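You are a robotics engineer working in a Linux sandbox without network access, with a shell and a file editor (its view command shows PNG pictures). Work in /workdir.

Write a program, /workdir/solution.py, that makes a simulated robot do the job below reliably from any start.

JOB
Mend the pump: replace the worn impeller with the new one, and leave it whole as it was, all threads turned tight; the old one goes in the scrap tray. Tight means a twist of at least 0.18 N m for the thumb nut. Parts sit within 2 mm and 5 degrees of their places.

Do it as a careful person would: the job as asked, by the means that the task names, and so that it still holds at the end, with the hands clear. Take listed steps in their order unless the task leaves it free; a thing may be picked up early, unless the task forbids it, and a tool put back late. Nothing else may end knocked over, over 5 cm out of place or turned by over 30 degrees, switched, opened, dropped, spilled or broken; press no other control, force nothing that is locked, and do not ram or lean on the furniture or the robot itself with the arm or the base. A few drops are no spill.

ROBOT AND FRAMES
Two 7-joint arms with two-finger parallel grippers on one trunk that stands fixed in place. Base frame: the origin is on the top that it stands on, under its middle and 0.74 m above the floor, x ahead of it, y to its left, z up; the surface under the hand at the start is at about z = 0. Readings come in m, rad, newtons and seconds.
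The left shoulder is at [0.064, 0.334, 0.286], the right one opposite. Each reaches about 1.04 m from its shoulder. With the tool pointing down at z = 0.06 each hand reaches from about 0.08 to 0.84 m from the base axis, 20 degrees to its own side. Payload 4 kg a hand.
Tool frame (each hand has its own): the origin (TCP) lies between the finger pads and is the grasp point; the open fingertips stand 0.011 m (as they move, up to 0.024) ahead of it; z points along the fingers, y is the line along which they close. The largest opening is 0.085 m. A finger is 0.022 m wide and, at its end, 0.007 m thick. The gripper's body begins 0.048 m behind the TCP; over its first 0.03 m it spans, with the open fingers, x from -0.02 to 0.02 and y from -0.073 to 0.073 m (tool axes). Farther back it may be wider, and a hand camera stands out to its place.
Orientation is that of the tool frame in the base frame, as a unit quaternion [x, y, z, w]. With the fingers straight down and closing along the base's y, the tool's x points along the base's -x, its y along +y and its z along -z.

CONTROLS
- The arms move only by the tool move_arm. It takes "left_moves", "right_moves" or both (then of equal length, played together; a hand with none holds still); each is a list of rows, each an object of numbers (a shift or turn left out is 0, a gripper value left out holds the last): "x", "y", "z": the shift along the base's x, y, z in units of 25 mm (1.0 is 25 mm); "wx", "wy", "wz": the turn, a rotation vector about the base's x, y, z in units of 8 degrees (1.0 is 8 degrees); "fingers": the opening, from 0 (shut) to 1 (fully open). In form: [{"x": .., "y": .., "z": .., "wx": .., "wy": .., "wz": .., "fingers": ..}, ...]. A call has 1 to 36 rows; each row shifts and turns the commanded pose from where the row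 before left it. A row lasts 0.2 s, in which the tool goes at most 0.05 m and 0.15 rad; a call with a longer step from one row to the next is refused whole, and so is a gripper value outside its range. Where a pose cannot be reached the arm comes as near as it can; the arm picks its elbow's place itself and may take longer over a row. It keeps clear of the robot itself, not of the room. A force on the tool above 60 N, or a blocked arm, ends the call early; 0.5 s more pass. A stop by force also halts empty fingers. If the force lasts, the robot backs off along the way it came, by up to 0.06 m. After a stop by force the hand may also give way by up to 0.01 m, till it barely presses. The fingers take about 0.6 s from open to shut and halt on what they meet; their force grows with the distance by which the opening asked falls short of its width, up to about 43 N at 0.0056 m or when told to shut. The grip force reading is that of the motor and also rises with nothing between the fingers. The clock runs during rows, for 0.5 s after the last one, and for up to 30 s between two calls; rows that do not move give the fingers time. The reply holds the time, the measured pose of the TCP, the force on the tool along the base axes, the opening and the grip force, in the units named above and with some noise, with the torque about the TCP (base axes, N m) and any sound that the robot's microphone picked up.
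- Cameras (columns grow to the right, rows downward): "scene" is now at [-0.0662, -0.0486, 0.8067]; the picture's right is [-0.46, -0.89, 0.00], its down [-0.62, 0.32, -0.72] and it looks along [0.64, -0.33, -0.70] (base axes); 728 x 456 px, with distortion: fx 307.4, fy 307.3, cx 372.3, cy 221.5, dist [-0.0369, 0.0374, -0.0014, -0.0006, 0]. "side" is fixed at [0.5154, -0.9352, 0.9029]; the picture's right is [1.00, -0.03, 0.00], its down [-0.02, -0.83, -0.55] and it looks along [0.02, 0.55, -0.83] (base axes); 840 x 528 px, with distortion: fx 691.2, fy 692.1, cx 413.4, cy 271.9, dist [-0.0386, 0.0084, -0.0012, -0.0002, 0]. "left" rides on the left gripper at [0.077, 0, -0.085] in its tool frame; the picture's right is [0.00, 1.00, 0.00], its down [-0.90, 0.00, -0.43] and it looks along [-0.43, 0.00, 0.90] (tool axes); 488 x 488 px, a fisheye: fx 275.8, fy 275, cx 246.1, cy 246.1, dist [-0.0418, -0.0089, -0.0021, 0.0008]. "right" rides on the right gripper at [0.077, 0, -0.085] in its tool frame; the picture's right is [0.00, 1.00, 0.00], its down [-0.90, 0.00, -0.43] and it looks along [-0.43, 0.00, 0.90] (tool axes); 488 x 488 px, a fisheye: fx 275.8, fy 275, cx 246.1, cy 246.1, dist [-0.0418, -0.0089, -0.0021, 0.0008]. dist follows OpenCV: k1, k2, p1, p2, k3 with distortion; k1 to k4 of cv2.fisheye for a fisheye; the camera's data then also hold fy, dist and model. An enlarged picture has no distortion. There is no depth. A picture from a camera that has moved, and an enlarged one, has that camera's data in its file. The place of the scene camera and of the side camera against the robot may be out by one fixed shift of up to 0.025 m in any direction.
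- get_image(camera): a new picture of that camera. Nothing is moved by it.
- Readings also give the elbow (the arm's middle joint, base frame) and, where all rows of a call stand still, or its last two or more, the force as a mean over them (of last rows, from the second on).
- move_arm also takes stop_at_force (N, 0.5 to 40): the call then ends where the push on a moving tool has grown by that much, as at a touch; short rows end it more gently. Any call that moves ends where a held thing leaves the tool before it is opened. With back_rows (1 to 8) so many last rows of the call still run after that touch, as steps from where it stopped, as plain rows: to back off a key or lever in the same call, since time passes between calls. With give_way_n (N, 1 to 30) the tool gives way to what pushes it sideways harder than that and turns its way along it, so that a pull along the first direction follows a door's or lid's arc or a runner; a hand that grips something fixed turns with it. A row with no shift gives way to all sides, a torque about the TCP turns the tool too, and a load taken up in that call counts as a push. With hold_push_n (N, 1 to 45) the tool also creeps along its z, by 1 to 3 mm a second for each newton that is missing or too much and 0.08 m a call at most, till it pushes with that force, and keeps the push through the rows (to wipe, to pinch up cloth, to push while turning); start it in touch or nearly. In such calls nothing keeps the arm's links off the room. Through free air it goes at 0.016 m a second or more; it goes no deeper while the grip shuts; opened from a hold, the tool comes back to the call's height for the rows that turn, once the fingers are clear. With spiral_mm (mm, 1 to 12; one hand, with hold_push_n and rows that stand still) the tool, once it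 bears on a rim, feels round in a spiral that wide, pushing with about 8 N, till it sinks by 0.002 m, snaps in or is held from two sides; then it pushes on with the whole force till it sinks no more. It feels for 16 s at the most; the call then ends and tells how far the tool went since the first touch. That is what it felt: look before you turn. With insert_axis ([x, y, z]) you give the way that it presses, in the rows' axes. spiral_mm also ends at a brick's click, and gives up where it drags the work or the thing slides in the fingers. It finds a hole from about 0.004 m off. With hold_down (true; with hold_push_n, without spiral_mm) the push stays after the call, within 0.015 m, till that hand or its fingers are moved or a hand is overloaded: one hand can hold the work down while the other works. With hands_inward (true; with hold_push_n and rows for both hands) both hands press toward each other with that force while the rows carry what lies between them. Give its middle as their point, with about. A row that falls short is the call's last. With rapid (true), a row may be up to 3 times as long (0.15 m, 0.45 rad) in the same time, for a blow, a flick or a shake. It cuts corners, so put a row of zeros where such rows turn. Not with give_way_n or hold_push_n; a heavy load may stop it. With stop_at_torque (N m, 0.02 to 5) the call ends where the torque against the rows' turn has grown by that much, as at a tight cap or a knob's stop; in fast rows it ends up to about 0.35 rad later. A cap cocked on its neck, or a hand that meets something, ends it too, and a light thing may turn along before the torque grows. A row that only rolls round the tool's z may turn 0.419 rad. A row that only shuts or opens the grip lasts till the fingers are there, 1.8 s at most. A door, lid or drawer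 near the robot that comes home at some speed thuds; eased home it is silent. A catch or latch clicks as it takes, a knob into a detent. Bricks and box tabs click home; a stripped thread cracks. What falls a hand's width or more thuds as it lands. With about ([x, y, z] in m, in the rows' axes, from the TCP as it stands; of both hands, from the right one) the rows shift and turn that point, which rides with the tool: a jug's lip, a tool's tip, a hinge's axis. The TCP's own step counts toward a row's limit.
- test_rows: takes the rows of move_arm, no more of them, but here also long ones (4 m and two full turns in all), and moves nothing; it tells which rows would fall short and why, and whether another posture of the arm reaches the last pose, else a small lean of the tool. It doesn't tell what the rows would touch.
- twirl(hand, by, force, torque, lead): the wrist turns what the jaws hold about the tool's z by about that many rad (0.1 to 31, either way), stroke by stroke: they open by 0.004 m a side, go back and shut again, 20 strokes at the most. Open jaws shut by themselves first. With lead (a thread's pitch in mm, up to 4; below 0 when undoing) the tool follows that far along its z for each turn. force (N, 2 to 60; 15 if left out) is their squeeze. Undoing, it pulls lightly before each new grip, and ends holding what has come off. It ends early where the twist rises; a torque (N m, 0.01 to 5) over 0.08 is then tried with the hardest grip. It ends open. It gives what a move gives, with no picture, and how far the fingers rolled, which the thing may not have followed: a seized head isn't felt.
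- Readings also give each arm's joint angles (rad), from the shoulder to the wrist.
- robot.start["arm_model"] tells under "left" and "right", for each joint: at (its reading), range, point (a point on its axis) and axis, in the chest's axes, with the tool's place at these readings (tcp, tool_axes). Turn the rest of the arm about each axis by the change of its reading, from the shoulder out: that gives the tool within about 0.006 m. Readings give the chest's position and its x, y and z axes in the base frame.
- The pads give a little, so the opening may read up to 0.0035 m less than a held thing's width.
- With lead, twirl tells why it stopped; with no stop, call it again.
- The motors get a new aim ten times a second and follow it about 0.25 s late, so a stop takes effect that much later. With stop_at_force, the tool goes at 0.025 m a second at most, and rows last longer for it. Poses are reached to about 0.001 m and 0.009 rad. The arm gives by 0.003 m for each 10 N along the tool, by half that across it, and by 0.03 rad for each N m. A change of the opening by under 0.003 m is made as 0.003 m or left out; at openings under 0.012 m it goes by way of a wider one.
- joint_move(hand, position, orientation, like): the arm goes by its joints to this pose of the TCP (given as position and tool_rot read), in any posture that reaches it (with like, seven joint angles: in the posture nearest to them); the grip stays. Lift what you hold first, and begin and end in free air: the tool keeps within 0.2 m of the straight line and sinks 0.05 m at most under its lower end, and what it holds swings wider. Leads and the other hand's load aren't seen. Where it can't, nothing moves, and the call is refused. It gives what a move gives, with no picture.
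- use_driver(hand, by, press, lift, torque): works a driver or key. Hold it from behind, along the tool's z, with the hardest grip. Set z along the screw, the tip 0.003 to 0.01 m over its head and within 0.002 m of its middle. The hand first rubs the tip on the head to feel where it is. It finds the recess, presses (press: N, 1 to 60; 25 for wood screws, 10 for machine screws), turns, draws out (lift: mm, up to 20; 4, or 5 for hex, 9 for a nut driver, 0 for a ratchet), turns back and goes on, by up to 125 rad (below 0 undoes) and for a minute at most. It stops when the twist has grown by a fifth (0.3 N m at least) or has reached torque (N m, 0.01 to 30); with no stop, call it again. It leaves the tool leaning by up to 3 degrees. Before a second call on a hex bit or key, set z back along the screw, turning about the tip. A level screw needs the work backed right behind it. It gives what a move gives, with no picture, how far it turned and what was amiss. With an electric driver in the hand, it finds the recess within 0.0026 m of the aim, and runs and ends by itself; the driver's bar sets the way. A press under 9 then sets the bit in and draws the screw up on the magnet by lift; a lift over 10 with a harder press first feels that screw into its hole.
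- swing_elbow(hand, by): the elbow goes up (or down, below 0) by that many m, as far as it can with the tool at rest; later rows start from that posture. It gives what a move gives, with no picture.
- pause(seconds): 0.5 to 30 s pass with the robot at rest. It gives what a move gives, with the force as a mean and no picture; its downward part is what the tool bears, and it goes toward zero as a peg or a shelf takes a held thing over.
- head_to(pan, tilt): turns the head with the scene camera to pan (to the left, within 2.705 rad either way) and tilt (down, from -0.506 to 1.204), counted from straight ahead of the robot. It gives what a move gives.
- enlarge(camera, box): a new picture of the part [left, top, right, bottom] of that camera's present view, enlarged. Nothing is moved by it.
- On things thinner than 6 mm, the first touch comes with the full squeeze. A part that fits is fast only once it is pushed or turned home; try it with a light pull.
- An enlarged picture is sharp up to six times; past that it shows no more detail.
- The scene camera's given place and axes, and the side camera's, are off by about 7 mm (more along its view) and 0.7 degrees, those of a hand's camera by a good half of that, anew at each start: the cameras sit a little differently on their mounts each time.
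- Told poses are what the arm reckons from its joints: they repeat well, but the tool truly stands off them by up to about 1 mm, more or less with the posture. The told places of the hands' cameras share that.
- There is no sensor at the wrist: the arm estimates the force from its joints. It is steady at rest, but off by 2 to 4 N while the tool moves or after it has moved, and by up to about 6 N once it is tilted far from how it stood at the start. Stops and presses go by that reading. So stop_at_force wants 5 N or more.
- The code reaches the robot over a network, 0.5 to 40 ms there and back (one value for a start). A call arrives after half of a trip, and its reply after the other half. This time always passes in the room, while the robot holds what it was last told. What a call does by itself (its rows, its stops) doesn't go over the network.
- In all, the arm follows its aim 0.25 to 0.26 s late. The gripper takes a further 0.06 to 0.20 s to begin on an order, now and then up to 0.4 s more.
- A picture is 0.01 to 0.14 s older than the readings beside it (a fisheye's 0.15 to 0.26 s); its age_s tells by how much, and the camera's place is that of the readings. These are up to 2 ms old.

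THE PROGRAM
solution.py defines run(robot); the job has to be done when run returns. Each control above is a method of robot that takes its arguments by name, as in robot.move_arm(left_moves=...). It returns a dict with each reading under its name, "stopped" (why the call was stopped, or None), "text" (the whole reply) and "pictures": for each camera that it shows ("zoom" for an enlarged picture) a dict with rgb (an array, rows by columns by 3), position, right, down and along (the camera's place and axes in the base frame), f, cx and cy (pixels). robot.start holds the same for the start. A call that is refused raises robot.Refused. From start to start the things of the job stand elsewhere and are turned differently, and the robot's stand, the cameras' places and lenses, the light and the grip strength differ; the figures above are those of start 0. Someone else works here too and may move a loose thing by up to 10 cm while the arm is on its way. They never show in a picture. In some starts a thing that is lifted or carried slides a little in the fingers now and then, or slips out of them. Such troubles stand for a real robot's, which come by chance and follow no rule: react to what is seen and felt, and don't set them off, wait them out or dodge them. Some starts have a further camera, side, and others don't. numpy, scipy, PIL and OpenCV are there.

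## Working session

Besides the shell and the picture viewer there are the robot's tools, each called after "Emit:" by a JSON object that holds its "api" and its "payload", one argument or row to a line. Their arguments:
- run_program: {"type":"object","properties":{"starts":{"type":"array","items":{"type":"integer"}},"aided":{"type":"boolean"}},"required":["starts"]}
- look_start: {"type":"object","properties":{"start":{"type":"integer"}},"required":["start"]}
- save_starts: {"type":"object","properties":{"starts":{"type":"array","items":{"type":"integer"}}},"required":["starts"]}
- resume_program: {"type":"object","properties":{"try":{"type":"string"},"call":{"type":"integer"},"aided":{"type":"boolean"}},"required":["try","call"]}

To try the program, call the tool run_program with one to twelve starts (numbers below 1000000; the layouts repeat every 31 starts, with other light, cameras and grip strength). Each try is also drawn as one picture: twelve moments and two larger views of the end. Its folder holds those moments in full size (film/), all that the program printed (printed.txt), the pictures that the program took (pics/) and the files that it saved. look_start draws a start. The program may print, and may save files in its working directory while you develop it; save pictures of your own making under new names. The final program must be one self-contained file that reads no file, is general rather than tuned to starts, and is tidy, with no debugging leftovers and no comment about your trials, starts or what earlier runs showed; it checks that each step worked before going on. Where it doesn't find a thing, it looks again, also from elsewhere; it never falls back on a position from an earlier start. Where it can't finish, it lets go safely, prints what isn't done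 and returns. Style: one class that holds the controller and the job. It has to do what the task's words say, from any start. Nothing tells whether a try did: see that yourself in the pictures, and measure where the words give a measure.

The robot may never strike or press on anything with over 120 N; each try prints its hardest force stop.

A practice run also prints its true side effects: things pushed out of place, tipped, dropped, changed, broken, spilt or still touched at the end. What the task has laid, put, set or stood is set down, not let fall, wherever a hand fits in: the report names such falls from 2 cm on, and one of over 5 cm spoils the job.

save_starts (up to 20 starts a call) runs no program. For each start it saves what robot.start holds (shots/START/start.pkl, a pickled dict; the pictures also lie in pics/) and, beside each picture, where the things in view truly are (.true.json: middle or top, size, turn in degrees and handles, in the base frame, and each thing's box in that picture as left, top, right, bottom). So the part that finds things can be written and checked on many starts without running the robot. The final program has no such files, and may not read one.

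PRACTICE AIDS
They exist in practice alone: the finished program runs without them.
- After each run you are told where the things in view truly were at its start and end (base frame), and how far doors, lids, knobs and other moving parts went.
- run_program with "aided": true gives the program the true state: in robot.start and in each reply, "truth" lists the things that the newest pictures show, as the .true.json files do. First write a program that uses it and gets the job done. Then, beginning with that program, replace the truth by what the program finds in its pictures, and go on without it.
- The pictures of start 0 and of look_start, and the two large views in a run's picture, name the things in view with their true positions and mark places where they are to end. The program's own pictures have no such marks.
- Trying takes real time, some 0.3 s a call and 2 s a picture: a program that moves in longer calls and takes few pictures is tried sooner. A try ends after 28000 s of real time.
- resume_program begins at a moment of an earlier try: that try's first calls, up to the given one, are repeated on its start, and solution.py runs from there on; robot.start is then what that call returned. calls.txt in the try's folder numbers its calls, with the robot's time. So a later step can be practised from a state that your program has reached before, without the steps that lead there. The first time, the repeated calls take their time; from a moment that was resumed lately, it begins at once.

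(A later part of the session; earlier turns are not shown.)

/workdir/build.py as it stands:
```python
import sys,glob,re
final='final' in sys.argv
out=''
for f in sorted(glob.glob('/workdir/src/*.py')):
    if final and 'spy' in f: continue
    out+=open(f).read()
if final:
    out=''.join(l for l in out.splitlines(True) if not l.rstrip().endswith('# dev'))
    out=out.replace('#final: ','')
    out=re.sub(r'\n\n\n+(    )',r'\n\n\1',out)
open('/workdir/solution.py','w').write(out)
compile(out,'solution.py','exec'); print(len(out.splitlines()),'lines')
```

```bash
cd /workdir && sed -n 1,480p src/d_job.py
```

```text
class PumpRepair:
    """Replaces the pump's impeller with one hand, going by that hand's camera and by touch.

    A hitch raises RuntimeError, a thing that has left the fingers InterruptedError, and one that is lost LookupError.
    """

    FOUND, SURE = 0.45, 0.72  # how well a model has to fit a picture to count, and to need no second guess

    def __init__(self, robot):
        self.robot, self.state = robot, robot.start
        self.hand = self.aim = self.yaw = None
        self.shoulder = self.wrist = self.upper_arm = self.forearm = self.winding = None
        self.lens = self.camera = self.ground = None
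        self.mount, self.light = np.eye(4), np.ones(3)
        self.cells = self.free = self.foreign = None
        self.place, self.missed = {}, []
        self.held = self.in_hand = self.hold_width = self.hold_lean = None

    # ------------------------------------------------------------ the arm

    def choose_hand(self, hand):
        self.hand = hand
        self.robot.hand = hand  # dev
        self.aim = self.tool()
        model = self.robot.start["arm_model"][hand]
        joints = np.array(model["point"])
        self.shoulder = joints[1] + self.state["chest position"]
        self.upper_arm, self.forearm = norm(joints[3] - joints[1]), norm(joints[5] - joints[3])
        self.wrist = -UP * norm(joints[5] - model["tcp"])
        self.winding = -np.sign(np.dot(model["tool_axes"][2], model["axis"][6]))
        self.lens = picture(self.robot.start["pictures"][hand])
        self.camera = inverse(self.tool(self.robot.start)) @ self.lens["told"]

    def reading(self, name):
        return np.array(self.state[f"{self.hand}_{name}"])

    def opening(self):
        return float(self.reading("gripper_width"))

    def tool(self, state=None):
        place, turned = ((state or self.state)[f"{self.hand}_{name}"] for name in ("position", "tool_rot"))
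        return frame(place, Rotation.from_quat(turned).as_matrix())

    def log(self, *what):  # dev
        t = self.tool()  # dev
        heard = [x for x in self.state["text"].split("\n") if x.startswith("heard")]  # dev
        print(f"{self.state['t']:6.1f} #{self.robot.count}", *[np.round(np.array(w, float), 2).tolist() if isinstance(w, (np.ndarray, float, np.floating)) else w for w in what], "|", (t[:3, 3] / MM).round(1), "yaw %.0f" % np.degrees(heading(t)), "F", self.reading("ft_force"), "w", round(self.opening() / MM, 1), "j7", self.reading("joint angles")[6], "el", self.reading("elbow").round(2), *heard, (self.state["stopped"] or "")[:75], file=self.robot.out, flush=True)  # dev
        if what[0].isupper() and what[0] not in ("PUMP", "ELBOW", "SLIP" * (self.robot.events[-1:] > [] and "DROP" in self.robot.events[-1])): self.robot.events.append(f"#{self.robot.count} " + " ".join(str(w) for w in what[:2] if isinstance(w, str)))  # dev

    def show(self, pose):  # dev
        p = inverse(self.place["pump"]) @ pose  # dev
        return f"[{(p[:3, 3] / MM).round(1)} tilt {np.degrees(tilt_of(p)):.1f} yaw {np.degrees(yaw_of(p)):.1f}]"  # dev

    def play(self, rows, **options):
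        """Sends rows to the arm; returns why it was stopped, if it was."""
        self.state = self.robot.move_arm(**{f"{self.hand}_moves": rows}, **options)
        if self.state["stopped"] and not options or "heard" in self.state["text"]: self.log("   .")  # dev
        if self.state["stopped"]:
            self.aim = self.tool()
        self.check_hold()
        return self.state["stopped"]

    def check_hold(self):
        gone = "left the tool" in (self.state["stopped"] or "")
        if self.held and (gone or self.opening() < 0.6 * self.hold_width):
            name, self.held = self.held, None
            self.place[name] = self.tool() @ self.in_hand
            self.log("SLIP", name, self.show(self.place[name]))  # dev
            raise InterruptedError(f"the {name} slips out of the fingers")

    def step(self, shift=(0, 0, 0), turning=(0, 0, 0), count=1, **options):
        """Shifts and turns the commanded pose in `count` equal rows."""
        shift, turning = np.array(shift, float) / count, np.array(turning, float) / count
        while count:
            rows = min(count, 36)
            count -= rows
            self.aim = frame(self.aim[:3, 3] + shift * rows, turn(turning * rows) @ self.aim[:3, :3])
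            if self.play([row_of(shift, turning)] * rows, **options):
                break
        return self.state["stopped"]

    def rise(self, by, pace=0.02):
        return self.step(UP * by, count=int(abs(by) / pace) + 1)

    def back_off(self, by):
        """Draws the tool back along its own axis."""
        return self.step(-self.aim[:3, 2] * by, count=int(by / 0.02) + 1)

    def roll(self, by, pace=0.4):
        """Rolls the tool about its own axis, anticlockwise as seen from above."""
        return self.step(turning=-self.aim[:3, 2] * by, count=int(abs(by) / pace) + 1)

    def fingers(self, width):
        self.play([{"fingers": float(np.clip(width / 0.085, 0, 1))}])

    def rest(self):
        self.state = self.robot.pause(seconds=0.5)
        self.check_hold()

    def twist(self, pose):
        """About how far the last joint is wound at a pose: 0 with the camera on the side away from the shoulder."""
        inward = self.shoulder - pose[:3, 3]
        return wrap(heading(pose) - np.arctan2(inward[1], inward[0]))

    def roll_between(self, start, target):
        """The roll that leads from one pose to another, the way round that the last joint allows."""
        upright = swing(start[:3, 2], target[:3, 2]) @ start[:3, :3]
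        by = -turn_of(upright.T @ target[:3, :3])[2]
        wound = self.winding * self.reading("joint angles")[6]
        allowed = wrap(wound + self.twist(target) - self.twist(start)) - wound
        return 0.0 if abs(by) < 0.6 else allowed + wrap(by - allowed)

    def go(self, target, pace=0.03, **options):
        """Goes straight to a pose; a large roll comes first."""
        by = self.roll_between(self.aim, target)
        if by:
            self.roll(by)
        shift, turning = between(self.aim, target)
        return self.step(shift, turning, int(max(norm(shift) / pace, norm(turning) / 0.13)) + 1, **options)

    def arrive(self, target):
        """Goes to a pose in free air and makes sure that the tool is there."""
        for _ in range(2):
            stopped = self.go(target, 0.02 if self.held else 0.035)
            shift, turning = between(self.tool(), target)
            if not stopped and norm(shift) < 3 * MM and norm(turning) < 0.03:
                return
            self.log("SHORT", shift / MM, turning)  # dev
            self.raise_elbow()
            self.aim = self.tool()
        raise RuntimeError("the arm does not get where it has to go")

    def raise_elbow(self):
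        self.state = self.robot.swing_elbow(hand=self.hand, by=0.3)
        self.log("ELBOW")  # dev
        self.check_hold()

    def elbow_is_low(self):
        axis = unit(apply(self.aim, self.wrist) - self.shoulder)
        out, top = (unit(way - axis * (way @ axis)) for way in (self.reading("elbow") - self.shoulder, UP))
        return out @ top < 0.65

    def in_reach(self, pose, spare=0.0):
        """Whether a pose keeps the arm from being stretched or folded, and its shoulder and wrist from flipping."""
        out, upper, fore = apply(pose, self.wrist) - self.shoulder, self.upper_arm, self.forearm
        if not 0.35 * (upper + fore) + spare < norm(out) < 0.955 * (upper + fore) - spare:
            return False
        steepest = np.arcsin(unit(out)[2]) - np.arccos((out @ out + fore ** 2 - upper ** 2) / (2 * norm(out) * fore))
        slope = np.arctan2(pose[2, 2], pose[:2, 2] @ unit(out[:2]))
        return slope < steepest - 0.1 and norm(out - UP * upper) > fore + 0.045

    def leaning(self, pose, about=None):
        """The pose, leant about a point (or its own place) by as little as brings it well within reach."""
        about = pose[:3, 3] if about is None else about
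        axis = unit(np.cross(about - self.shoulder, UP))
        poses = [frame(about, turn(axis * angle)) @ shifted(pose, -about)
                 for angle in np.radians(sorted(range(-30, 46, 3), key=abs))]
        return next(filter(self.in_reach, poses), pose)

    def way_over(self, target):
        """The poses that lead up and across, above everything on the table, to the spot over a target."""
        shift, turning = between(self.aim, target)
        if norm(shift[:2]) < 0.012 and norm(turning) < 0.3:
            return []
        points = gripper_points(0.0)
        if self.held:
            points = np.vstack([points, apply(self.in_hand, corners(PARTS[self.held]["solids"]))])
        hang = max(-(spun(points, angle) @ pose[2, :3]).min()
                   for pose in (self.aim, target) for angle in range(0, 360, 45))
        top = max(apply(pose, corners(solids))[:, 2].max() for solids, pose in self.bodies(self.held))
        height = max(top + hang + 0.028, self.place["pump"][2, 3] + 0.175)
        return [self.leaning(shifted(pose, UP * max(0, height - pose[2, 3]))) for pose in (self.aim, target)]

    def travel(self, target):
        for pose in self.way_over(target):
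            self.arrive(pose)
            if not self.held and self.elbow_is_low():
                self.raise_elbow()
        self.arrive(target)

    def can_travel(self, target):
        """Whether the arm's joints allow the way to a pose, with some roll to spare there."""
        rows, pose = [], self.aim
        for goal in (*self.way_over(target), target):
            by = self.roll_between(pose, goal)
            rows += [row_of(np.zeros(3), -pose[:3, 2] * by / 3)] * 3
            rows.append(row_of(*between(pose @ level((0, 0, 0), -by), goal)))
            pose = goal
        rows += [row_of(np.zeros(3), target[:3, 2] * by) for by in (0.4, -0.8)]
        text = self.robot.test_rows(**{f"{self.hand}_moves": rows})["text"]  # dev
        self.log("test", np.degrees([heading(target), np.arcsin(target[2, 0])]), text[:150])  # dev
        return "short" not in self.robot.test_rows(**{f"{self.hand}_moves": rows})["text"]

    # ------------------------------------------------------------ looking

    def look(self, point=None, span=None):
        """A picture of the hand's camera: all of its view, or enlarged to `span` either side of a point."""
        self.rest()
        if point is None:
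            data = self.robot.get_image(camera=self.hand)["pictures"][self.hand]
        else:
            lens = dict(self.lens, pose=self.tool() @ self.camera @ self.mount)
            size = len(lens["rgb"]) - 1
            half = int(np.clip(span / pixel_size(lens, point), size / 12, size / 3))
            u, v = np.clip(project(lens, point)[0], half, size - half).astype(int).tolist()
            box = [u - half, v - half, u + half, v + half]
            data = self.robot.enlarge(camera=self.hand, box=box)["pictures"]["zoom"]
        return picture(data, self.mount, [(gripper_solids(self.opening()), self.tool())], self.light)

    def look_at(self, name, pose):
        return self.look(middle_of(name, pose), 1.25 * PARTS[name]["radius"] + 0.012)

    def bodies(self, *but):
        """The solids and poses of the known things."""
        known = dict(self.place, **({self.held: self.tool() @ self.in_hand} if self.held else {}))
        return [(PARTS[name]["solids"], pose) for name, pose in known.items() if name not in but]

    def match(self, name, pose, pic, sigma, **options):
        """Fits a thing to a picture; returns how well it fits, from 0 to 1, and its pose."""
        solids, others = PARTS[name]["solids"], self.bodies(name)
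        share, pose = best(fit(solids, pose @ level((0, 0, 0), spin), [pic], sigma, self.ground, others, **options)
                           for spin in PARTS[name]["spins"])
        sunk = lowest(solids, pose) < self.place["pump"][2, 3] - 4 * MM
        return 0.0 if sunk else share * (1 + likeness(solids, pose, pic, self.ground, others)) / 2, pose

    def match_lying(self, name, pose, pic, propped=False):
        rock = 0.25 if propped else 0.004 if tilt_of(pose) < 0.1 else 0.1
        sink = 15 * MM if propped else MM / 2 if pose[2, 3] < 0.07 else 3 * MM
        sigma = [8 * MM, 8 * MM, sink, rock, rock, 0.15]
        merit, pose = self.match(name, pose, pic, sigma, reach=7 * MM)
        return (merit, pose) if merit > self.SURE else self.match(name, pose, pic, sigma, reach=7 * MM)

    def floor_at(self, points, name):
        """The heights at which a thing would come to lie at these points: on the table or on a known thing."""
        return np.fmax(heights_of(self.bodies(name), np.reshape(points, (1, -1, 3)))[0], self.place["pump"][2, 3])

    def landings(self, name, pose, pic):
        """The poses along a picture's line of sight through a pose in which the thing lies on something."""
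        ray, points = pic["pose"][:3, 3] - middle_of(name, pose), apply(pose, corners(PARTS[name]["solids"]))
        shifts = np.outer(self.place["pump"][2, 3] + np.arange(0, 0.13, 2 * MM) - points[:, 2].min(), ray / ray[2])
        gaps = distance((points + shifts[:, None]).reshape(-1, 3), self.bodies(name)).reshape(len(shifts), -1)
        free = (gaps > -0.7 * MM).all(1)
        return [shifted(pose, shift) for shift in shifts[free & ~np.r_[False, free[:-1]]]] or [pose]

    def hits(self, name, pic, near, radius, ways=("upright",)):
        """Where a picture may show a thing that lies in one of these ways, best first; `near` is on its floor."""
        kind = PARTS[name]
        rests = [shifted(rest, UP * near[2]) for way in ways for rest in kind[way]]
        found = search(kind["solids"], rests, evidence(kind["solids"], pic, self.ground, self.bodies(name)),
                       near, radius, by_shape, 0.15)
        return [hit for hit in found if hit[0] > 0.3 and self.on_table(name, hit[1])]

    def on_table(self, name, pose):
        """Whether a pose lies on the open table rather than on the leaflet, the wall or the floor."""
        ring = middle_of(name, pose) + MM * drum((PARTS[name]["radius"] / MM + 20, 0))
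        return self.foreign[self.cell_of(ring)].mean() < 0.5

    def sight(self, name, pose):
        """Measures a thing that should lie near this pose; tells whether it is there."""
        pic = self.look_at(name, pose)
        foot = np.r_[middle_of(name, pose)[:2], lowest(PARTS[name]["solids"], pose)]
        fits = [self.match_lying(name, pose, pic)]
        if fits[0][0] < self.SURE or tilt_of(pose) > 0.2:
            fits += [self.match_lying(name, guess, pic) for _, hit in self.hits(name, pic, foot, 0, ON_THE_FLAT)[:8]
                     for guess in self.landings(name, hit, pic)]
        merit, pose = best(fits)
        if merit < self.SURE and name != "tray":
            guesses = [self.landings(name, hit, pic)[-1] for _, hit in self.hits(name, pic, foot, 0, ["propped"])[:10]]
            propped = best(self.match_lying(name, guess, pic, True) for guess in (pose, *guesses))
            propped = best([propped, self.match_lying(name, propped[1] @ PARTS[name]["turned_over"], pic, True)])
            merit, pose = propped if propped[0] > merit + 0.08 else (merit, pose)
            fits.append(propped)  # dev
        self.robot.note(name, pic, PARTS[name]["solids"], (pose, merit), self.ground, self.bodies(name))  # dev
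        self.log("sight", name, self.show(pose), merit, np.array([f[0] for f in fits]))  # dev
        found = merit > self.FOUND + 0.15 * (tilt_of(pose) > 0.2)
        if found:
            self.place[name] = pose
        return found

    def find(self, name, near):
        """Searches for a loose thing, about a point first and then all round the pump."""
        self.log("FIND", name)  # dev
        pump = self.place["pump"]
        self.place[name] = level(np.r_[near[:2], pump[2, 3]])
        around = apply(pump, [(0, -0.05, 0), (-0.2, -0.02, 0), (0.15, -0.05, 0)])
        for index, spot in enumerate([self.place[name][:3, 3]] * 2 + list(around) * 2):
            above = pointing_down(spot + UP * 0.27, self.yaw + self.winding * (index % 4) * 1.1)
            with suppress(RuntimeError):
                self.travel(self.leaning(above))
            if not self.held:
                self.fingers(0.085)
            pic = self.look()
            for score, pose in apart(self.hits(name, pic, spot, 0.3, ON_THE_FLAT), 0.04)[:3]:
                self.log("find", name, score, self.show(pose))  # dev
                if self.sight(name, self.landings(name, pose, pic)[-1]):
                    return
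        raise LookupError(f"the {name} is not to be found")

    def sight_held(self):
        """Measures how the held thing sits between the fingers; tells whether it shows there."""
        name = self.held
        pic = self.look_at(name, self.tool() @ self.in_hand)
        tool, sigma = self.tool(), np.array([3 * MM, MM, 2 * MM, 0.01, 0.08, 0.08])
        axes = tool[:3, :3] @ turn([0, np.arctan2(*self.in_hand[[0, 2], 2]), 0])
        merit, pose = self.match(name, tool @ self.in_hand, pic, sigma, axes=axes)
        if merit < 0.55:
            pads = UP * (finger_reach(self.hold_width) - 8 * MM)
            slid = [tool @ frame(pads + np.array([x, 0, z]) * MM, turn([0, angle, 0])) @ shifted(self.in_hand, -pads)
                    for x, z, angle in product((-5, 5), (-5, 5), (-0.4, 0, 0.4))]
            merit, pose = best([(merit, pose)] + [self.match(name, guess, pic, 2 * sigma, axes=axes, reach=7 * MM)
                                                  for guess in slid])
            self.log("SLID", name)  # dev
        self.robot.note(name, pic, PARTS[name]["solids"], (pose, merit), self.ground, self.bodies(name))  # dev
        before = self.in_hand  # dev
        if merit > self.FOUND:
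            self.in_hand = inverse(tool) @ pose
        self.log("held", name, before[:3, 3] / MM, "->", self.in_hand[:3, 3] / MM, np.degrees(self.in_hand[:2, 2]), merit)  # dev
        return merit > self.FOUND

    def sight_seat(self, name):
        """Measures a part's seat from where the hand is now, which takes out the arm's own small errors there."""
        pump = self.place["pump"]
        names = [other for other in ("pump", "housing") if other in self.place and self.seated(other)]
        solids = joined([(PARTS[other]["solids"], PARTS[other]["seat"]) for other in names])
        pic = self.look(self.seat(name)[:3, 3], 0.075)
        share, pose = fit(solids, pump, [pic], [MM, MM, 1e-5, 1e-5, 1e-5, 0.005], self.ground, self.bodies(*names),
                          reach=2 * MM)
        self.robot.note("pump", pic, solids, (pose, share), self.ground, self.bodies(*names))  # dev
        self.log("seat", self.show(pose @ PARTS[name]["seat"]), share)  # dev
        return (pose if share > self.FOUND else pump) @ PARTS[name]["seat"]

    def sight_seated(self, name, guess):
        """Measures a part that should be on its seat; tells whether it shows there."""
        pic = self.look_at(name, guess)
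        merit, pose = self.match(name, guess, pic, [MM, MM, 3 * MM, 0.02, 0.02, 0.15])
        self.robot.note(name, pic, PARTS[name]["solids"], (pose, merit), self.ground, self.bodies(name))  # dev
        self.log("seated", name, self.show(pose), merit)  # dev
        if merit > self.FOUND:
            self.place[name] = pose
        return merit > self.FOUND

    def seat(self, name):
        return self.place["pump"] @ PARTS[name]["seat"]

    def above_seat(self, name):
        return (self.place[name] - self.seat(name))[2, 3]

    def seated(self, name):
        """Whether a part is at its seat, or above it on its stud or shaft."""
        return norm((self.place[name] - self.seat(name))[:2, 3]) < 5 * MM and self.above_seat(name) > -0.01

    def in_tray(self, name):
        return (np.abs(middle_of(name, inverse(self.place["tray"]) @ self.place[name])) < [0.05, 0.035, 0.026]).all()

    # ------------------------------------------------------------ getting to know the work place

    def spot_pump(self):
        """Finds the pump roughly in the hands' pictures and takes the hand on whose side it stands."""
        for attempt in range(4):
            found = []
            for hand in ("right", "left"):
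                self.choose_hand(hand)
                if attempt:
                    self.arrive(pointing_down(self.aim[:3, 3] + UP * 0.03, heading(self.aim) + np.pi / 2))
                pic = self.look()
                hits = search(WHOLE, PARTS["pump"]["upright"], pic, self.aim[:3, 3], 0.3 + 0.1 * attempt, by_colour)
                for score, pose in apart(hits, 0.1)[:2]:
                    colours, shown = colours_at(pic, grid(pose[:3, 3], 0.005, 26), [(WHOLE, pose)])
                    ground = np.median(colours[shown], 0)
                    share, pose = fit(WHOLE, pose, [pic], [0.02, 0.02, 1e-5, 1e-5, 1e-5, 0.2], ground, reach=15 * MM)
                    across = pose[1, 3] * np.sign(self.shoulder[1]) < -0.05
                    found.append((score + share - across, hand, pose, pic, ground))
            merit, hand, pose, pic, ground = best(found)
            if merit > 0.6:
                self.choose_hand(hand)
                self.light = light_on(pic, WHOLE, pose)
                self.ground = ground / self.light
                self.place["pump"] = pose
                self.log("spot", np.array([f[0] for f in found]))  # dev
                return dict(pic, rgb=(pic["rgb"] / self.light).astype(np.float32))
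        raise LookupError("the pump is not to be found")

    def stow_other_hand(self):
        """Draws the idle hand toward its shoulder, out of the working arm's way."""
        working = self.hand
        self.choose_hand("left" if working == "right" else "right")
        self.go(shifted(self.aim, 0.18 * unit((self.shoulder - self.aim[:3, 3]) * [1, 1, 0])))
        self.choose_hand(working)

    def measure_pump(self):
        """Measures the pump and the camera's mount from four sides; returns the wide pictures taken there."""
        pump = self.place["pump"]
        self.arrive(frame(np.r_[pump[:2, 3], self.aim[2, 3]], self.aim[:3, :3]))
        for height in (0.23, 0.26, 0.21):
            self.yaw, self.mount, near, wide = yaw_of(pump) + np.pi / 2 * self.winding, np.eye(4), [], []
            for angle, aside in ((-40, 0.05), (40, -0.06), (120, 0.06), (195, -0.05)):
                view = pointing_down(apply(pump, UP * height), self.yaw + self.winding * np.radians(angle))
                self.arrive(view @ frame([-0.015, aside, 0]))
                near.append(self.look(apply(pump, UP * 0.08), 0.1))
                wide.append(self.look())
                self.log("view")  # dev
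            for reach in (20 * MM, 10 * MM, 5 * MM):
                share, pump = fit(WHOLE, pump, near, [0.02, 0.02, 1e-4, 1e-5, 1e-5, 0.1], self.ground, reach=reach,
                                  mount=self.mount)
            self.log("PUMP", pump[:3, 3] / MM, np.degrees(yaw_of(pump)), share, self.mount[:3, 3] / MM, np.degrees(turn_of(self.mount[:3, :3])))  # dev
            if share > 0.55:
                self.place["pump"], self.yaw = pump, yaw_of(pump) + np.pi / 2 * self.winding
                return wide
        raise RuntimeError("the pump does not look as it should from near by")

    def survey(self):
        """Finds the things of the job and maps the table."""
        wide = [self.spot_pump()]
        self.stow_other_hand()
        wide += self.measure_pump()
        pump = self.place["pump"]
        self.place.update({name: self.seat(name) for name in ("housing", "worn impeller", *NUTS)})
        for pic in wide:
            pic["pose"] = pic["told"] @ self.mount
        self.map_table(wide)
        for name in ("tray", "new impeller"):
            hits = [hit for pic in wide for hit in self.hits(name, pic, pump[:3, 3], 0.3) if hit[0] > 0.5]
            if hits:
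                self.place[name] = best(hits)[1]
                self.log("hit", name, best(hits)[0], self.show(self.place[name]))  # dev
            else:
                self.find(name, pump[:3, 3])
        self.map_table(wide)
        self.robot.map(self)  # dev

    def map_table(self, pics):
        self.cells = grid(self.place["pump"][:3, 3], CELL, 125)
        bare, shown = np.any([self.bare_table(pic) for pic in pics], 0)
        beyond = gaps_to(np.isfinite(heights_of(self.bodies(), self.cells))) > 0.15
        self.free, self.foreign = bare, (shown | beyond) & ~bare

    def bare_table(self, pic):
        """The cells of the map where a picture shows the bare table, and all those that it shows."""
        colours, shown = colours_at(pic, self.cells, self.bodies())
        shown = gaps_to(~shown) > 2.5 * CELL
        off = tones(colours) - tones(self.ground)
        return shown & (np.linalg.norm(off[..., 1:], axis=2) < 0.13) & (np.abs(off[..., 0] + 0.1) < 0.4), shown

    def room(self, *but):
        """For heights a centimetre apart, the distance of each cell from what stands higher than that.

        Unknown things are taken to rise steeply from their outline, as the leaning leaflet does.
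        """
        heights = np.nan_to_num(heights_of(self.bodies(self.held, *but), self.cells) - self.cells[..., 2])
        heights = np.maximum(heights, np.minimum(2.2 * gaps_to(~self.foreign), 0.28))
        return np.array([np.minimum(gaps_to(heights > 0.01 * layer + MM), 1) for layer in range(30)])

    def cell_of(self, points):
        index = np.round((points - self.cells[0, 0])[..., :2] / CELL).astype(int)
        return tuple(np.moveaxis(np.clip(index, 0, len(self.cells) - 1), -1, 0))

    def clearance(self, room, pose, width):
        """How far the gripper stays from everything round it at this pose, just behind it and above it."""
        points = gripper_points(round(width + 0.014, 3))
        points = apply(pose, np.vstack([points, points - UP * 0.02, points - UP * 0.04]))
        layer = np.clip((points[:, 2] - self.cells[0, 0, 2] - 2 * MM) / 0.01, 0, len(room) - 1).astype(int)
        return room[(layer, *self.cell_of(points))].min()

    # ------------------------------------------------------------ picking up and setting down

    def has_missed(self, grasp):
        """Whether a grip much like this one has just failed."""
        return any(norm(shift) < 0.015 and norm(turning) < 0.3
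                   for shift, turning in (between(grasp, failed) for failed in self.missed))

    def straight_grasp(self, name):
        """The tool's pose for taking an upright thing from above, turned to where the gripper has room; or None."""
        pose, kind, room = self.place[name], PARTS[name], self.room(name)
        own = yaw_of(pose) + np.pi / 2 * self.winding if name == "housing" else self.yaw
        grasps = [pointing_down(apply(pose, UP * kind["grip"]), own + self.winding * angle)
                  for angle in np.radians(sorted(range(-45, 315, 15), key=abs))]
        gaps = np.array([self.clearance(room, grasp, kind["width"]) * (not self.has_missed(grasp)) for grasp in grasps])
        index = 0 if self.seated(name) else np.argmax(np.minimum(gaps, 0.02) - 2e-4 * np.arange(len(gaps)))
```

```bash
cd /workdir && sed -n 480,950p src/d_job.py
```

```text
        index = 0 if self.seated(name) else np.argmax(np.minimum(gaps, 0.02) - 2e-4 * np.arange(len(gaps)))
        self.log("grasp", name, index, gaps[index] / MM)  # dev
        roomy = gaps[index] > 5 * MM or self.seated(name)
        return grasps[index] if roomy and tilt_of(pose) < 0.2 and self.in_reach(grasps[index]) else None

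    def leaning_grasp(self, name):
        """The pose, width and play for gripping a thing that lies tipped or cramped; a tight fit comes last."""
        room, bare_room = self.room(name), self.room(*self.place)
        options = [(grasp, width) for grasp, width in leaning_grasps(name, self.place[name])
                   if self.in_reach(grasp) and not self.has_missed(grasp)]
        own, every = (np.vstack([apply(pose, skin(solids)) for solids, pose in bodies])
                      for bodies in ([(PARTS[name]["solids"], self.place[name])], self.bodies()))
        for space, margin, points, play in ((room, 0.012, own, 0.012), (room, 3 * MM, own, 0.012),
                                            (bare_room, 3 * MM, every, 6 * MM)):
            for grasp, width in options:
                way_in = [grasp @ frame(-UP * back) for back in (0, 0.01, 0.02, 0.035)]
                if (self.clearance(space, grasp, width) > margin
                        and distance(apply(grasp, gripper_points(width + play)), self.bodies(name)).min() > 0
                        and all(distance(points, [(gripper_solids(width + 3 * MM), pose)]).min() > 0 for pose in way_in)
                        and self.can_travel(grasp)):
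                    self.log("LEANING", name, width, np.degrees(np.arcsin(grasp[2, 0])), margin / MM, len(points))  # dev
                    return grasp, width, play
        raise RuntimeError(f"the {name} lies where the fingers cannot get at it")

    def take(self, name, upright=True):
        """Looks where a thing is now, grips it and lifts it a little.

        If it is wanted upright and lies tipped or cramped, it is first stood up in the open.
        """
        self.missed = []
        for _ in range(12):
            before, grasp = self.place[name], self.straight_grasp(name)
            above = pointing_down(middle_of(name, before) + UP * (PARTS[name]["radius"] + 0.12), self.yaw)
            self.travel(self.leaning(above) if grasp is None else shifted(grasp, UP * 0.045))
            self.fingers(0.085 if grasp is None else PARTS[name]["width"] + 0.014)
            if not self.sight(name, before):
                self.find(name, before[:3, 3])
                continue
            shift, seated = (self.place[name] - before)[:3, 3], self.seated(name)
            if norm(shift) > 0.01:
                continue
            if grasp is not None and tilt_of(self.place[name]) < 0.2:
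                if self.grip(name, shifted(grasp, shift), PARTS[name]["width"]):
                    return self.draw_off() if seated else self.rise(0.02)
            elif self.grip(name, *self.leaning_grasp(name)):
                self.rise(0.02)
                if not upright:
                    return None
                self.park()
        raise RuntimeError(f"the {name} could not be picked up")

    def grip(self, name, grasp, width, play=0.012):
        """Comes in on a thing and shuts on it; backs off if it is not between the fingers."""
        back = finger_reach(width) - lowest(PARTS[name]["solids"], inverse(grasp) @ self.place[name]) + 8 * MM
        self.travel(grasp @ frame(-UP * back))
        self.fingers(width + play)
        for _ in range(2):
            self.go(grasp, 0.005, stop_at_force=7)
            if norm(self.tool()[:3, 3] - grasp[:3, 3]) < 2.5 * MM:
                self.fingers(0)
                self.log("grip", name)  # dev
                if abs(self.opening() - width) < 3.5 * MM:
                    self.held, self.hold_width, self.hold_lean = name, width, np.arcsin(grasp[2, 0])
                    self.in_hand = squared(name, inverse(self.tool()) @ self.place.pop(name))
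                    return True
                self.fingers(width + play)
                break
        self.log("MISSED", name)  # dev
        self.missed.append(grasp)
        self.back_off(back)
        return False

    def draw_off(self):
        """Draws the held thing straight up off its seat, pulling harder bit by bit while it sits tight."""
        start = self.tool()[2, 3]
        for _ in range(14):
            self.rise(2 * MM)
            self.log("pull")  # dev
            if self.tool()[2, 3] - start > 6 * MM:
                self.rise(0.05 if self.held == "housing" else 0.02, 0.005)
                return
        name = self.held
        self.rise(start - self.aim[2, 3])
        self.let_go()
        raise RuntimeError(f"the {name} does not come off")

    def let_go(self):
        name, self.held = self.held, None
        self.place[name] = self.tool() @ self.in_hand
        self.fingers(self.hold_width + 0.011)

    def holding_at(self, place, yaw, lean=None):
        """The tool's pose, at about this yaw, that has the held thing rest on a place: upright, or with this lean."""
        tool = pointing_down((0, 0, 0), yaw, lean or 0.0)
        if lean is None:
            tool = frame(axes=swing(tool[:3, :3] @ self.in_hand[:3, 2], UP) @ tool[:3, :3])
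        thing = tool @ self.in_hand
        return shifted(tool, place - np.r_[middle_of(self.held, thing)[:2], lowest(PARTS[self.held]["solids"], thing)])

    def touch_down(self, target, depth=5 * MM):
        """Lowers the held thing till it bears; returns how far above the target that is."""
        for _ in range(2):
            self.go(shifted(target, -UP * depth), 0.002, stop_at_force=5)
            shift = (self.tool() - target)[:3, 3]
            self.log("touch", (self.tool() - self.robot.__dict__.get("target", target))[:3, 3] / MM)  # dev
            if shift[2] < 2.5 * MM:
                break
        self.robot.__dict__.pop("target", 0)  # dev
        return shift[2]

    def line_up(self, target, height):
        """Comes down to a height over a target; returns the pose to aim at that makes up for the arm's sideways lag."""
        aim = target
        for above in height + np.array([6, 4, 2, 0]) * MM:
            self.arrive(shifted(aim, UP * above))
            aim = shifted(aim, (target - self.tool())[:3, 3] * [0.7, 0.7, 0])
        return aim

    def parking_leans(self):
        """The tool's leans for setting the held thing down and for taking it up again.

        It is stood up as far as the wrist allows; if that takes a better grip, it is laid down as it lay.
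        """
        lean, rest = righting(self.in_hand[:3, 2])
        if rest < 0.75:
            return lean if rest else None, 0.0
        again = LEANS[0] if lean > 0 else LEANS[-1]
        return self.hold_lean if rest - abs(again - self.hold_lean) < 0.75 else lean, again

    def parking_spot(self):
        """A bare spot near by and a yaw, with room for the held thing and the gripper, away from the table's edges."""
        room, radius = self.room(), PARTS[self.held]["radius"]
        spare, inland = ((gaps - radius)[::3, ::3].ravel()
                         for gaps in (np.minimum(room[0], gaps_to(~self.free)), gaps_to(self.foreign)))
        spots = self.cells[::3, ::3].reshape(-1, 3)
        merit = (np.minimum(spare, 0.045) + 0.6 * np.minimum(inland, 0.1)
                 - 0.1 * np.linalg.norm((spots - self.aim[:3, 3])[:, :2], axis=1))
        yaws = sorted(self.yaw + self.winding * np.radians(range(-30, 330, 30)),
                      key=lambda yaw: abs(self.roll_between(self.aim, pointing_down(self.aim[:3, 3], yaw))))
        lean, lean_again = self.parking_leans()
        for again, margin in ((lean_again, 0.02), (0, 0.02), (0, 7 * MM)):
            untried = list(yaws)
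            for spot in spots[[index for index in np.argsort(-merit) if spare[index] > 0.005]]:
                if not all(self.in_reach(pointing_down(spot + UP * up, 0), 0.01) for up in (0.03, 0.19)):
                    continue
                for yaw in list(untried):
                    poses = self.holding_at(spot, yaw, lean), pointing_down(spot + UP * 0.04, yaw, again)
                    if all(self.in_reach(pose, margin) and self.clearance(room, pose, self.hold_width) > margin
                           for pose in poses):
                        if self.can_travel(poses[0]):
                            return spot, yaw
                        untried.remove(yaw)
        raise RuntimeError(f"there is no room to set the {self.held} down")

    def park(self):
        """Sets the held thing down on the table."""
        name = self.held
        for _ in range(5):
            spot, yaw = self.parking_spot()
            self.travel(shifted(self.holding_at(spot, yaw, self.parking_leans()[0]), UP * 0.09))
            known = self.sight_held()
            bare, shown = self.bare_table(self.look())
            under = np.linalg.norm(self.cells - spot, axis=2) < PARTS[name]["radius"] + 0.01
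            self.log("under", (under & shown).sum(), (under & shown & ~bare).sum())  # dev
            if (under & shown & ~bare).sum() > 12:
                self.free &= ~(under & shown & ~bare)
                continue
            target = self.holding_at(spot, yaw, self.parking_leans()[0])
            self.arrive(shifted(target, UP * (0.02 if known else 0.06)))
            if self.touch_down(target, 0.01) < 0.012 or not known:
                self.let_go()
                self.back_off(0.045)
                if not self.sight(name, settled(name, self.place[name], spot[2])):
                    self.find(name, spot)
                return
            self.free &= ~under
            self.rise(0.03)
        raise RuntimeError(f"the {name} could not be set down")

    def recover(self, name):
        """Finds a thing that has slipped out of the fingers: straight below them, or else anywhere."""
        last, seat = self.place[name], self.seat(name)
        self.fingers(self.hold_width + 0.011)
        self.rise(0.03)
        floor = seat[2, 3] if self.seated(name) else self.floor_at(middle_of(name, last), name)[0]
        if not self.sight(name, settled(name, last, floor)):
            self.find(name, last[:3, 3])
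        for other in ("tray", "housing", "new impeller", *NUTS):
            if other != name and not self.seated(other) and norm((self.place[other] - self.place[name])[:3, 3]) < 0.1:
                self.sight(other, self.place[other])

    def bring_to_seat(self, drop, bears, yaw):
        """Threads the held thing on from `drop` above its seat, till it bears at about `bears` above it.

        yaw gives the tool's yaw for the seat's pose. Returns that pose as it was measured.
        """
        name = self.held
        for attempt in range(9):
            self.travel(shifted(self.holding_at(self.seat(name)[:3, 3], yaw(self.seat(name))), UP * (drop + 0.025)))
            seat = self.sight_seat(name)
            if not self.sight_held() or self.in_hand[2, 2] > -0.97:
                self.log("REGRIP", name)  # dev
                self.park()
                self.take(name)
                continue
            aside = spun(np.array([0.8 * MM, 0, 0]), 144 * attempt) * (attempt > 1)
            target = self.holding_at(seat[:3, 3] + aside + UP * bears, yaw(seat))
            aim = self.line_up(target, drop - bears + 3 * MM)
            self.log("before", (self.tool() - target)[:3, 3] / MM, (aim - target)[:2, 3] / MM)  # dev
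            self.robot.target = target  # dev
            if self.touch_down(aim) < 3 * MM:
                return seat
            self.log("NOT ON", name)  # dev
            self.rise(0.012)
        raise RuntimeError(f"the {name} does not go onto its seat")

    # ------------------------------------------------------------ turning the nuts

    def stroke_start(self, seat, way, height):
        """The tool's pose on a nut that stands this far above its seat, for half turns `way` round."""
        middle = apply(seat, UP * (PARTS[NUTS[0]]["grip"] + max(height - 1.5 * MM, 0)))
        return pointing_down(middle, self.yaw + (self.winding - way) * np.pi / 2)

    def reach_for_nut(self, name, way):
        """Puts the open fingers just over a nut on its stud; returns its seat as measured from there."""
        self.travel(shifted(self.stroke_start(self.seat(name), way, 0), UP * 0.04))
        self.fingers(0.036)
        return self.sight_seat(name)

    def sight_nut(self, name, seat):
        """Measures a nut on its stud; returns how far it stands above its seat and how its lobes are turned."""
        for _ in range(3):
            if self.sight_seated(name, seat):
                return (self.place[name] - seat)[2, 3], yaw_of(self.place[name])
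            self.roll(LOBE * self.winding)
        raise InterruptedError(f"the {name} does not show on its stud")

    def comes_off(self):
        """Pulls lightly at what the fingers hold and tells whether it follows."""
        before = self.tool()[2, 3]
        self.rise(4 * MM)
        self.log("pull", (self.tool()[2, 3] - before) / MM)  # dev
        if self.tool()[2, 3] - before > 2 * MM:
            return True
        self.rise(-4 * MM)
        return False

    def undo_nut(self, name):
        """Turns a nut off its stud, half a turn at a time, and lifts it off."""
        seat, height = self.reach_for_nut(name, 1), max(self.above_seat(name), 0)
        if not any(self.grip(name, self.stroke_start(seat, 1, height), PARTS[name]["width"]) for _ in range(3)):
            raise RuntimeError(f"the {name} could not be gripped")
        for _ in range(30):
            self.rise(PITCH / 2)
            self.roll(np.pi)
            height = min(height + PITCH / 2, THREAD)
            self.in_hand = inverse(self.aim) @ shifted(seat, UP * height)
            if height > 0.8 * THREAD and self.comes_off():
                self.rise(0.02, 0.005)
                return
            self.let_go()
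            self.go(self.stroke_start(seat, 1, height))
            self.fingers(0)
            self.held = name
        self.let_go()
        raise RuntimeError(f"the {name} does not come off")

    def run_down(self, name, seat, height):
        """Turns a nut down from this height with a light grip, which rides over the lobes once it is snug."""
        for left in np.arange(height, -PITCH / 2 - 1e-6, -PITCH / 2)[:13]:
            self.go(self.stroke_start(seat, -1, left))
            self.fingers(0.022)
            self.log("light", left / MM)  # dev
            if self.opening() < 0.0232:
                self.log("GONE", name)  # dev
                raise InterruptedError(f"the {name} does not stay on its stud")
            self.rise(-PITCH)
            self.roll(-np.pi)
            self.fingers(0.036)

    # ------------------------------------------------------------ the steps of the job

    def remove_nut(self, name):
        if self.seated(name):
            self.undo_nut(name)
            self.park()

    def remove_housing(self, name):
        if norm((self.place[name] - self.seat(name))[:2, 3]) < 0.13:
            self.take(name, upright=False)
            self.park()

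    def scrap(self, name):
        """Pulls the worn impeller off and sets it down in the tray."""
        for _ in range(7):
            if not self.held and self.in_tray(name):
                return
            if not self.held:
                self.take(name, upright=False)
            tray = self.place["tray"]
            nearest = np.clip(apply(inverse(tray), self.shoulder), [-0.022, -0.008, 0.004], [0.022, 0.008, 0.004])
            spot, room = apply(tray, nearest), self.room("tray")
            poses = [self.leaning(self.holding_at(spot, self.yaw + self.winding * angle, 0.0), spot)
                     for angle in np.radians([0, 30, -30, 60, 90, 120, 150, 180])]
            target = max(poses, key=lambda pose: min(self.clearance(room, pose, self.hold_width), 0.02))
            self.travel(self.leaning(shifted(target, UP * 0.07)))
            if not self.sight("tray", tray):
                self.find("tray", tray[:3, 3])
                continue
            before = self.in_hand
            if not self.sight_held():
                self.park()
            elif (norm(apply(self.place["tray"], nearest) - spot) < 6 * MM
                  and norm(between(before, self.in_hand)[0]) < 5 * MM):
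                self.arrive(shifted(target, UP * 0.03))
                if self.touch_down(target, 0.01) > 0.014:
                    self.rise(0.05)
                    continue
                self.let_go()
                self.back_off(0.06)
                if not self.sight(name, settled(name, self.place[name], spot[2])):
                    self.find(name, spot)
        raise RuntimeError(f"the {name} could not be laid in the tray")

    def fit_impeller(self, name):
        """Sets the new impeller on the shaft and presses it till it snaps home."""
        for _ in range(3):
            self.take(name)
            seat = self.bring_to_seat(0.014, MM, lambda seat: self.yaw)
            base, snapped = self.reading("ft_force")[2], False
            while not snapped and self.reading("ft_force")[2] - base < 48 and (self.tool() - self.aim)[2, 3] < 0.035:
                self.rise(-2 * MM)
                self.log("press")  # dev
                snapped = "snap" in self.state["text"]
            self.rise((self.tool() - self.aim)[2, 3] - 2 * MM)
            self.let_go()
            self.rise(0.045)
            if not self.sight_seated(name, level(seat[:3, 3], yaw_of(self.place[name]))):
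                raise InterruptedError(f"the {name} does not show on the shaft")
            if self.above_seat(name) < (1.5 * MM if snapped else 0.3 * MM):
                return
            self.log("NOT HOME", name)  # dev
        raise RuntimeError(f"the {name} does not snap onto the shaft")

    def fit_housing(self, name):
        """Slides the housing down its two studs, with the outlet where it was."""
        for _ in range(3):
            self.take(name)
            seat = self.bring_to_seat(0.048, 0, lambda seat: yaw_of(seat) - yaw_of(frame(axes=DOWN) @ self.in_hand))
            self.rise(-5 * MM)
            self.rise(4 * MM)
            self.let_go()
            self.rise(0.045)
            if not self.sight(name, seat):
                self.find(name, seat[:3, 3])
            shift, turning = between(self.place[name], self.seat(name))
            if norm(shift[:2]) < 2.5 * MM and abs(shift[2]) < 2.5 * MM and norm(turning) < 0.06:
                self.place[name] = self.seat(name)
                return
            self.log("NOT HOME", name)  # dev
        raise RuntimeError(f"the {name} does not sit right")

    def fit_nut(self, name):
        """Starts a nut on its stud and runs it down till it is snug."""
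        for _ in range(3):
            if self.seated(name):
                seat = self.reach_for_nut(name, -1)
            else:
                self.take(name)
                seat = self.bring_to_seat(0.014, THREAD, lambda seat: self.yaw)
                self.let_go()
            height = THREAD
            for _ in range(2):
                self.run_down(name, seat, height)
                height = self.sight_nut(name, seat)[0]
                if height < 1.5 * MM:
                    self.rise(0.04)
                    return
                self.log("HIGH", name)  # dev
            self.rise(0.04)
            self.remove_nut(name)
        raise RuntimeError(f"the {name} does not run down its thread")

    def tighten(self, name):
        """Turns a nut on with the hardest grip till it stays behind the fingers, which takes some 0.4 N m."""
        if not self.seated(name):
            self.fit_nut(name)
        seat = self.reach_for_nut(name, -1)
        for _ in range(12):
            self.go(self.stroke_start(seat, -1, 0), 0.005)
            lobes = self.sight_nut(name, seat)[1]
            self.roll(-((heading(self.aim) - lobes) % LOBE))
            self.fingers(0)
            self.roll(-0.75 * LOBE, 0.05)
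            self.fingers(0.036)
            followed = (lobes - self.sight_nut(name, seat)[1] + LOBE / 8) % LOBE - LOBE / 8
            self.log("followed", np.degrees(followed))  # dev
            if followed < LOBE / 2:
                self.rise(0.04)
                return
            if followed > 0.66 * LOBE:
                self.run_down(name, seat, -PITCH / 4)
        raise RuntimeError(f"the {name} does not get tight")

    # ------------------------------------------------------------ the job

    def persist(self, step, name):
        """Does a step; fetches the part again when it slips out of the fingers, and begins afresh after a hitch."""
        trouble = None
        for _ in range(6):
            try:
                if isinstance(trouble, InterruptedError):
                    self.recover(name)
                elif trouble:
                    self.put_aside()
                return step(name)
            except InterruptedError as slip:
                trouble = slip
            except RuntimeError as hitch:
                self.log("HITCH", str(hitch))  # dev
                trouble = hitch
        raise RuntimeError(trouble)

    def put_aside(self):
        """Lifts the hand and sets down what it still holds."""
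        self.rise(0.03)
        if self.held:
            self.sight_held()
            self.park()

    def withdraw(self):
        """Lets go of everything and takes the hand clear."""
        with suppress(RuntimeError, InterruptedError, LookupError, self.robot.Refused):
            self.put_aside()
        with suppress(InterruptedError, self.robot.Refused):
            if self.held:
                self.touch_down(self.aim, self.aim[2, 3] - self.place["pump"][2, 3])
                self.let_go()
        with suppress(self.robot.Refused):
            self.rise(0.07)

    def work(self):
        steps = [*(("take off", self.remove_nut, nut) for nut in NUTS),
                 ("take off", self.remove_housing, "housing"),
                 ("scrap", self.scrap, "worn impeller"),
                 ("fit", self.fit_impeller, "new impeller"),
                 ("put back", self.fit_housing, "housing"),
                 *(("screw on", self.fit_nut, nut) for nut in NUTS),
                 *(("tighten", self.tighten, nut) for nut in NUTS)]
        try:
            del steps[:self.robot.restore(self)]  # dev
            if not self.place:  # dev
                self.survey()  # dev
            #final: self.survey()
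            while steps:
                self.robot.keep(self, 10 - len(steps))  # dev
                self.persist(*steps[0][1:])
                del steps[0]
        except (RuntimeError, LookupError, self.robot.Refused) as trouble:
            print(f"Stopped: {trouble}. Not done: " + ", ".join(f"{verb} the {name}" for verb, _, name in steps))
            print(traceback.format_exc(), file=self.robot.out, flush=True)  # dev
        self.withdraw()


def run(robot):
    robot = Spy(robot)  # dev
    PumpRepair(robot).work()
    robot.save()  # dev
```

```bash
cd /workdir && echo '{"per_step":0,"rate":0.0,"parts":[]}' > drops.json && cat resume.txt; cat src/c_spy.py; python3 build.py; cp -r src src_v4; ls runs | tail -5
```

```text
/workdir/runs/023_start10/state6.pkl


import sys, traceback, pickle, json, os
np.set_printoptions(suppress=True, linewidth=250)


class Spy:
    def __init__(self, robot):
        self.r, self.count, self.notes, self.start, self.Refused = robot, 0, [], robot.start, robot.Refused
        self.trace, self.out, self.hand, self.events = open("trace.txt", "w"), open("log.txt", "w"), "right", []

    def __getattr__(self, name):
        def call(**k):
            self.count += 1
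            s = self.drop(k) if name == "move_arm" else None
            s = s or getattr(self.r, name)(**k)
            if "t" in s:
                h = self.hand
                rows = k.get(h + "_moves", [])
                print(self.count, name, len(rows), {a: round(b, 2) for a, b in rows[0].items() if abs(b) > .005 or a == "fingers"} if rows else "", "t", s["t"], s[h + "_position"], "F", s[h + "_ft_force"], "T", s[h + "_wrist_torque"], "w", s[h + "_gripper_width"], "gf", s[h + "_finger_force"], "q", s[h + "_joint angles"], [x for x in s["text"].split("\n") if x.startswith("heard")], (s["stopped"] or "")[:90], file=self.trace, flush=True)
            return s
        return call

    def drop(self, k):
        job, key = self.__dict__.get("job"), self.hand + "_moves"
        if not job or not job.held or len(k) > 1 or self.drops < 1 or any("fingers" in r for r in k[key]): return None
        off = (job.tool() @ job.in_hand - job.seat(job.held))[:3, 3]
        if norm(off[:2]) < 5 * MM and off[2] < 0.012 or job.held.split()[-1] not in self.config["parts"]: return None
        hits = np.flatnonzero(self.rng.random(len(k[key])) < self.config["rate"])
        if not len(hits): return None
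        self.drops -= 1
        rows = [dict(r) for r in k[key][:hits[0] + 3]]
        rows[hits[0]]["fingers"] = (job.hold_width + 0.008) / 0.085
        self.r.move_arm(**{key: rows + [{}] * (hits[0] + 3 - len(rows))})
        s = self.r.move_arm(**{key: [{"fingers": 0}]})
        self.count += 1
        job.log("DROP", job.held)
        return dict(s, stopped="the held thing left the tool")

    def note(self, name, pic, solids, best, ground, others):
        if len(self.notes) > 250: return
        im = (255 * np.clip(pic["rgb"][:, :, ::-1] / 255, 0, 1) ** .75).astype(np.uint8).copy()
        _, px, _, step = outline(pic, solids, best[0], others, ground)
        for q, st in zip(px, step):
            cv2.circle(im, tuple(np.round(q * 8).astype(int).tolist()), 8, (0, 255, 0) if norm(st) > .25 else (255, 0, 255), -1, cv2.LINE_AA, 3)
        cv2.putText(im, f"{name} {best[1]:.2f}", (5, 478), 0, .7, (0, 255, 255), 2)
        cv2.imwrite(f"f{self.count:04d}.jpg", im)
        self.notes.append(dict(n=self.count, name=name, pic=dict(pic, rgb=pic["rgb"].astype(np.float16)), solids=solids, best=best, ground=ground, others=others))

    def map(self, job):
        im = np.zeros((*job.free.shape, 3), np.uint8)
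        im[job.free] = (0, 160, 0); im[job.foreign] = (0, 0, 200)
        im[np.isfinite(heights_of(job.bodies(), job.cells))] = (255, 255, 255)
        cv2.imwrite("map.png", cv2.resize(im[::-1, ::-1], None, fx=2, fy=2, interpolation=0))

    def truth(self, name):
        pass

    def keep(self, job, index):
        job.rest()
        self.job, self.config, self.rng = job, json.load(open("/workdir/drops.json")), np.random.default_rng()
        self.drops = self.config["per_step"]
        print("=== STEP", index, "call", self.count, file=self.out)
        pickle.dump((index, self.count, {k: v for k, v in job.__dict__.items() if k != "robot"}), open(f"state{index}.pkl", "wb"))

    def restore(self, job):
        if self.start.get("t", 1) == 0:
            return 0
        index, self.count, saved = pickle.load(open(open("/workdir/resume.txt").read().strip(), "rb"))
        job.__dict__.update(saved)
        self.hand = job.hand
        return index

    def save(self):
        pickle.dump(self.notes, open("notes.pkl", "wb"))
        print("; ".join(self.events))
1704 lines
033_start22
033_start23
033_start24
033_start25
033_start26
```

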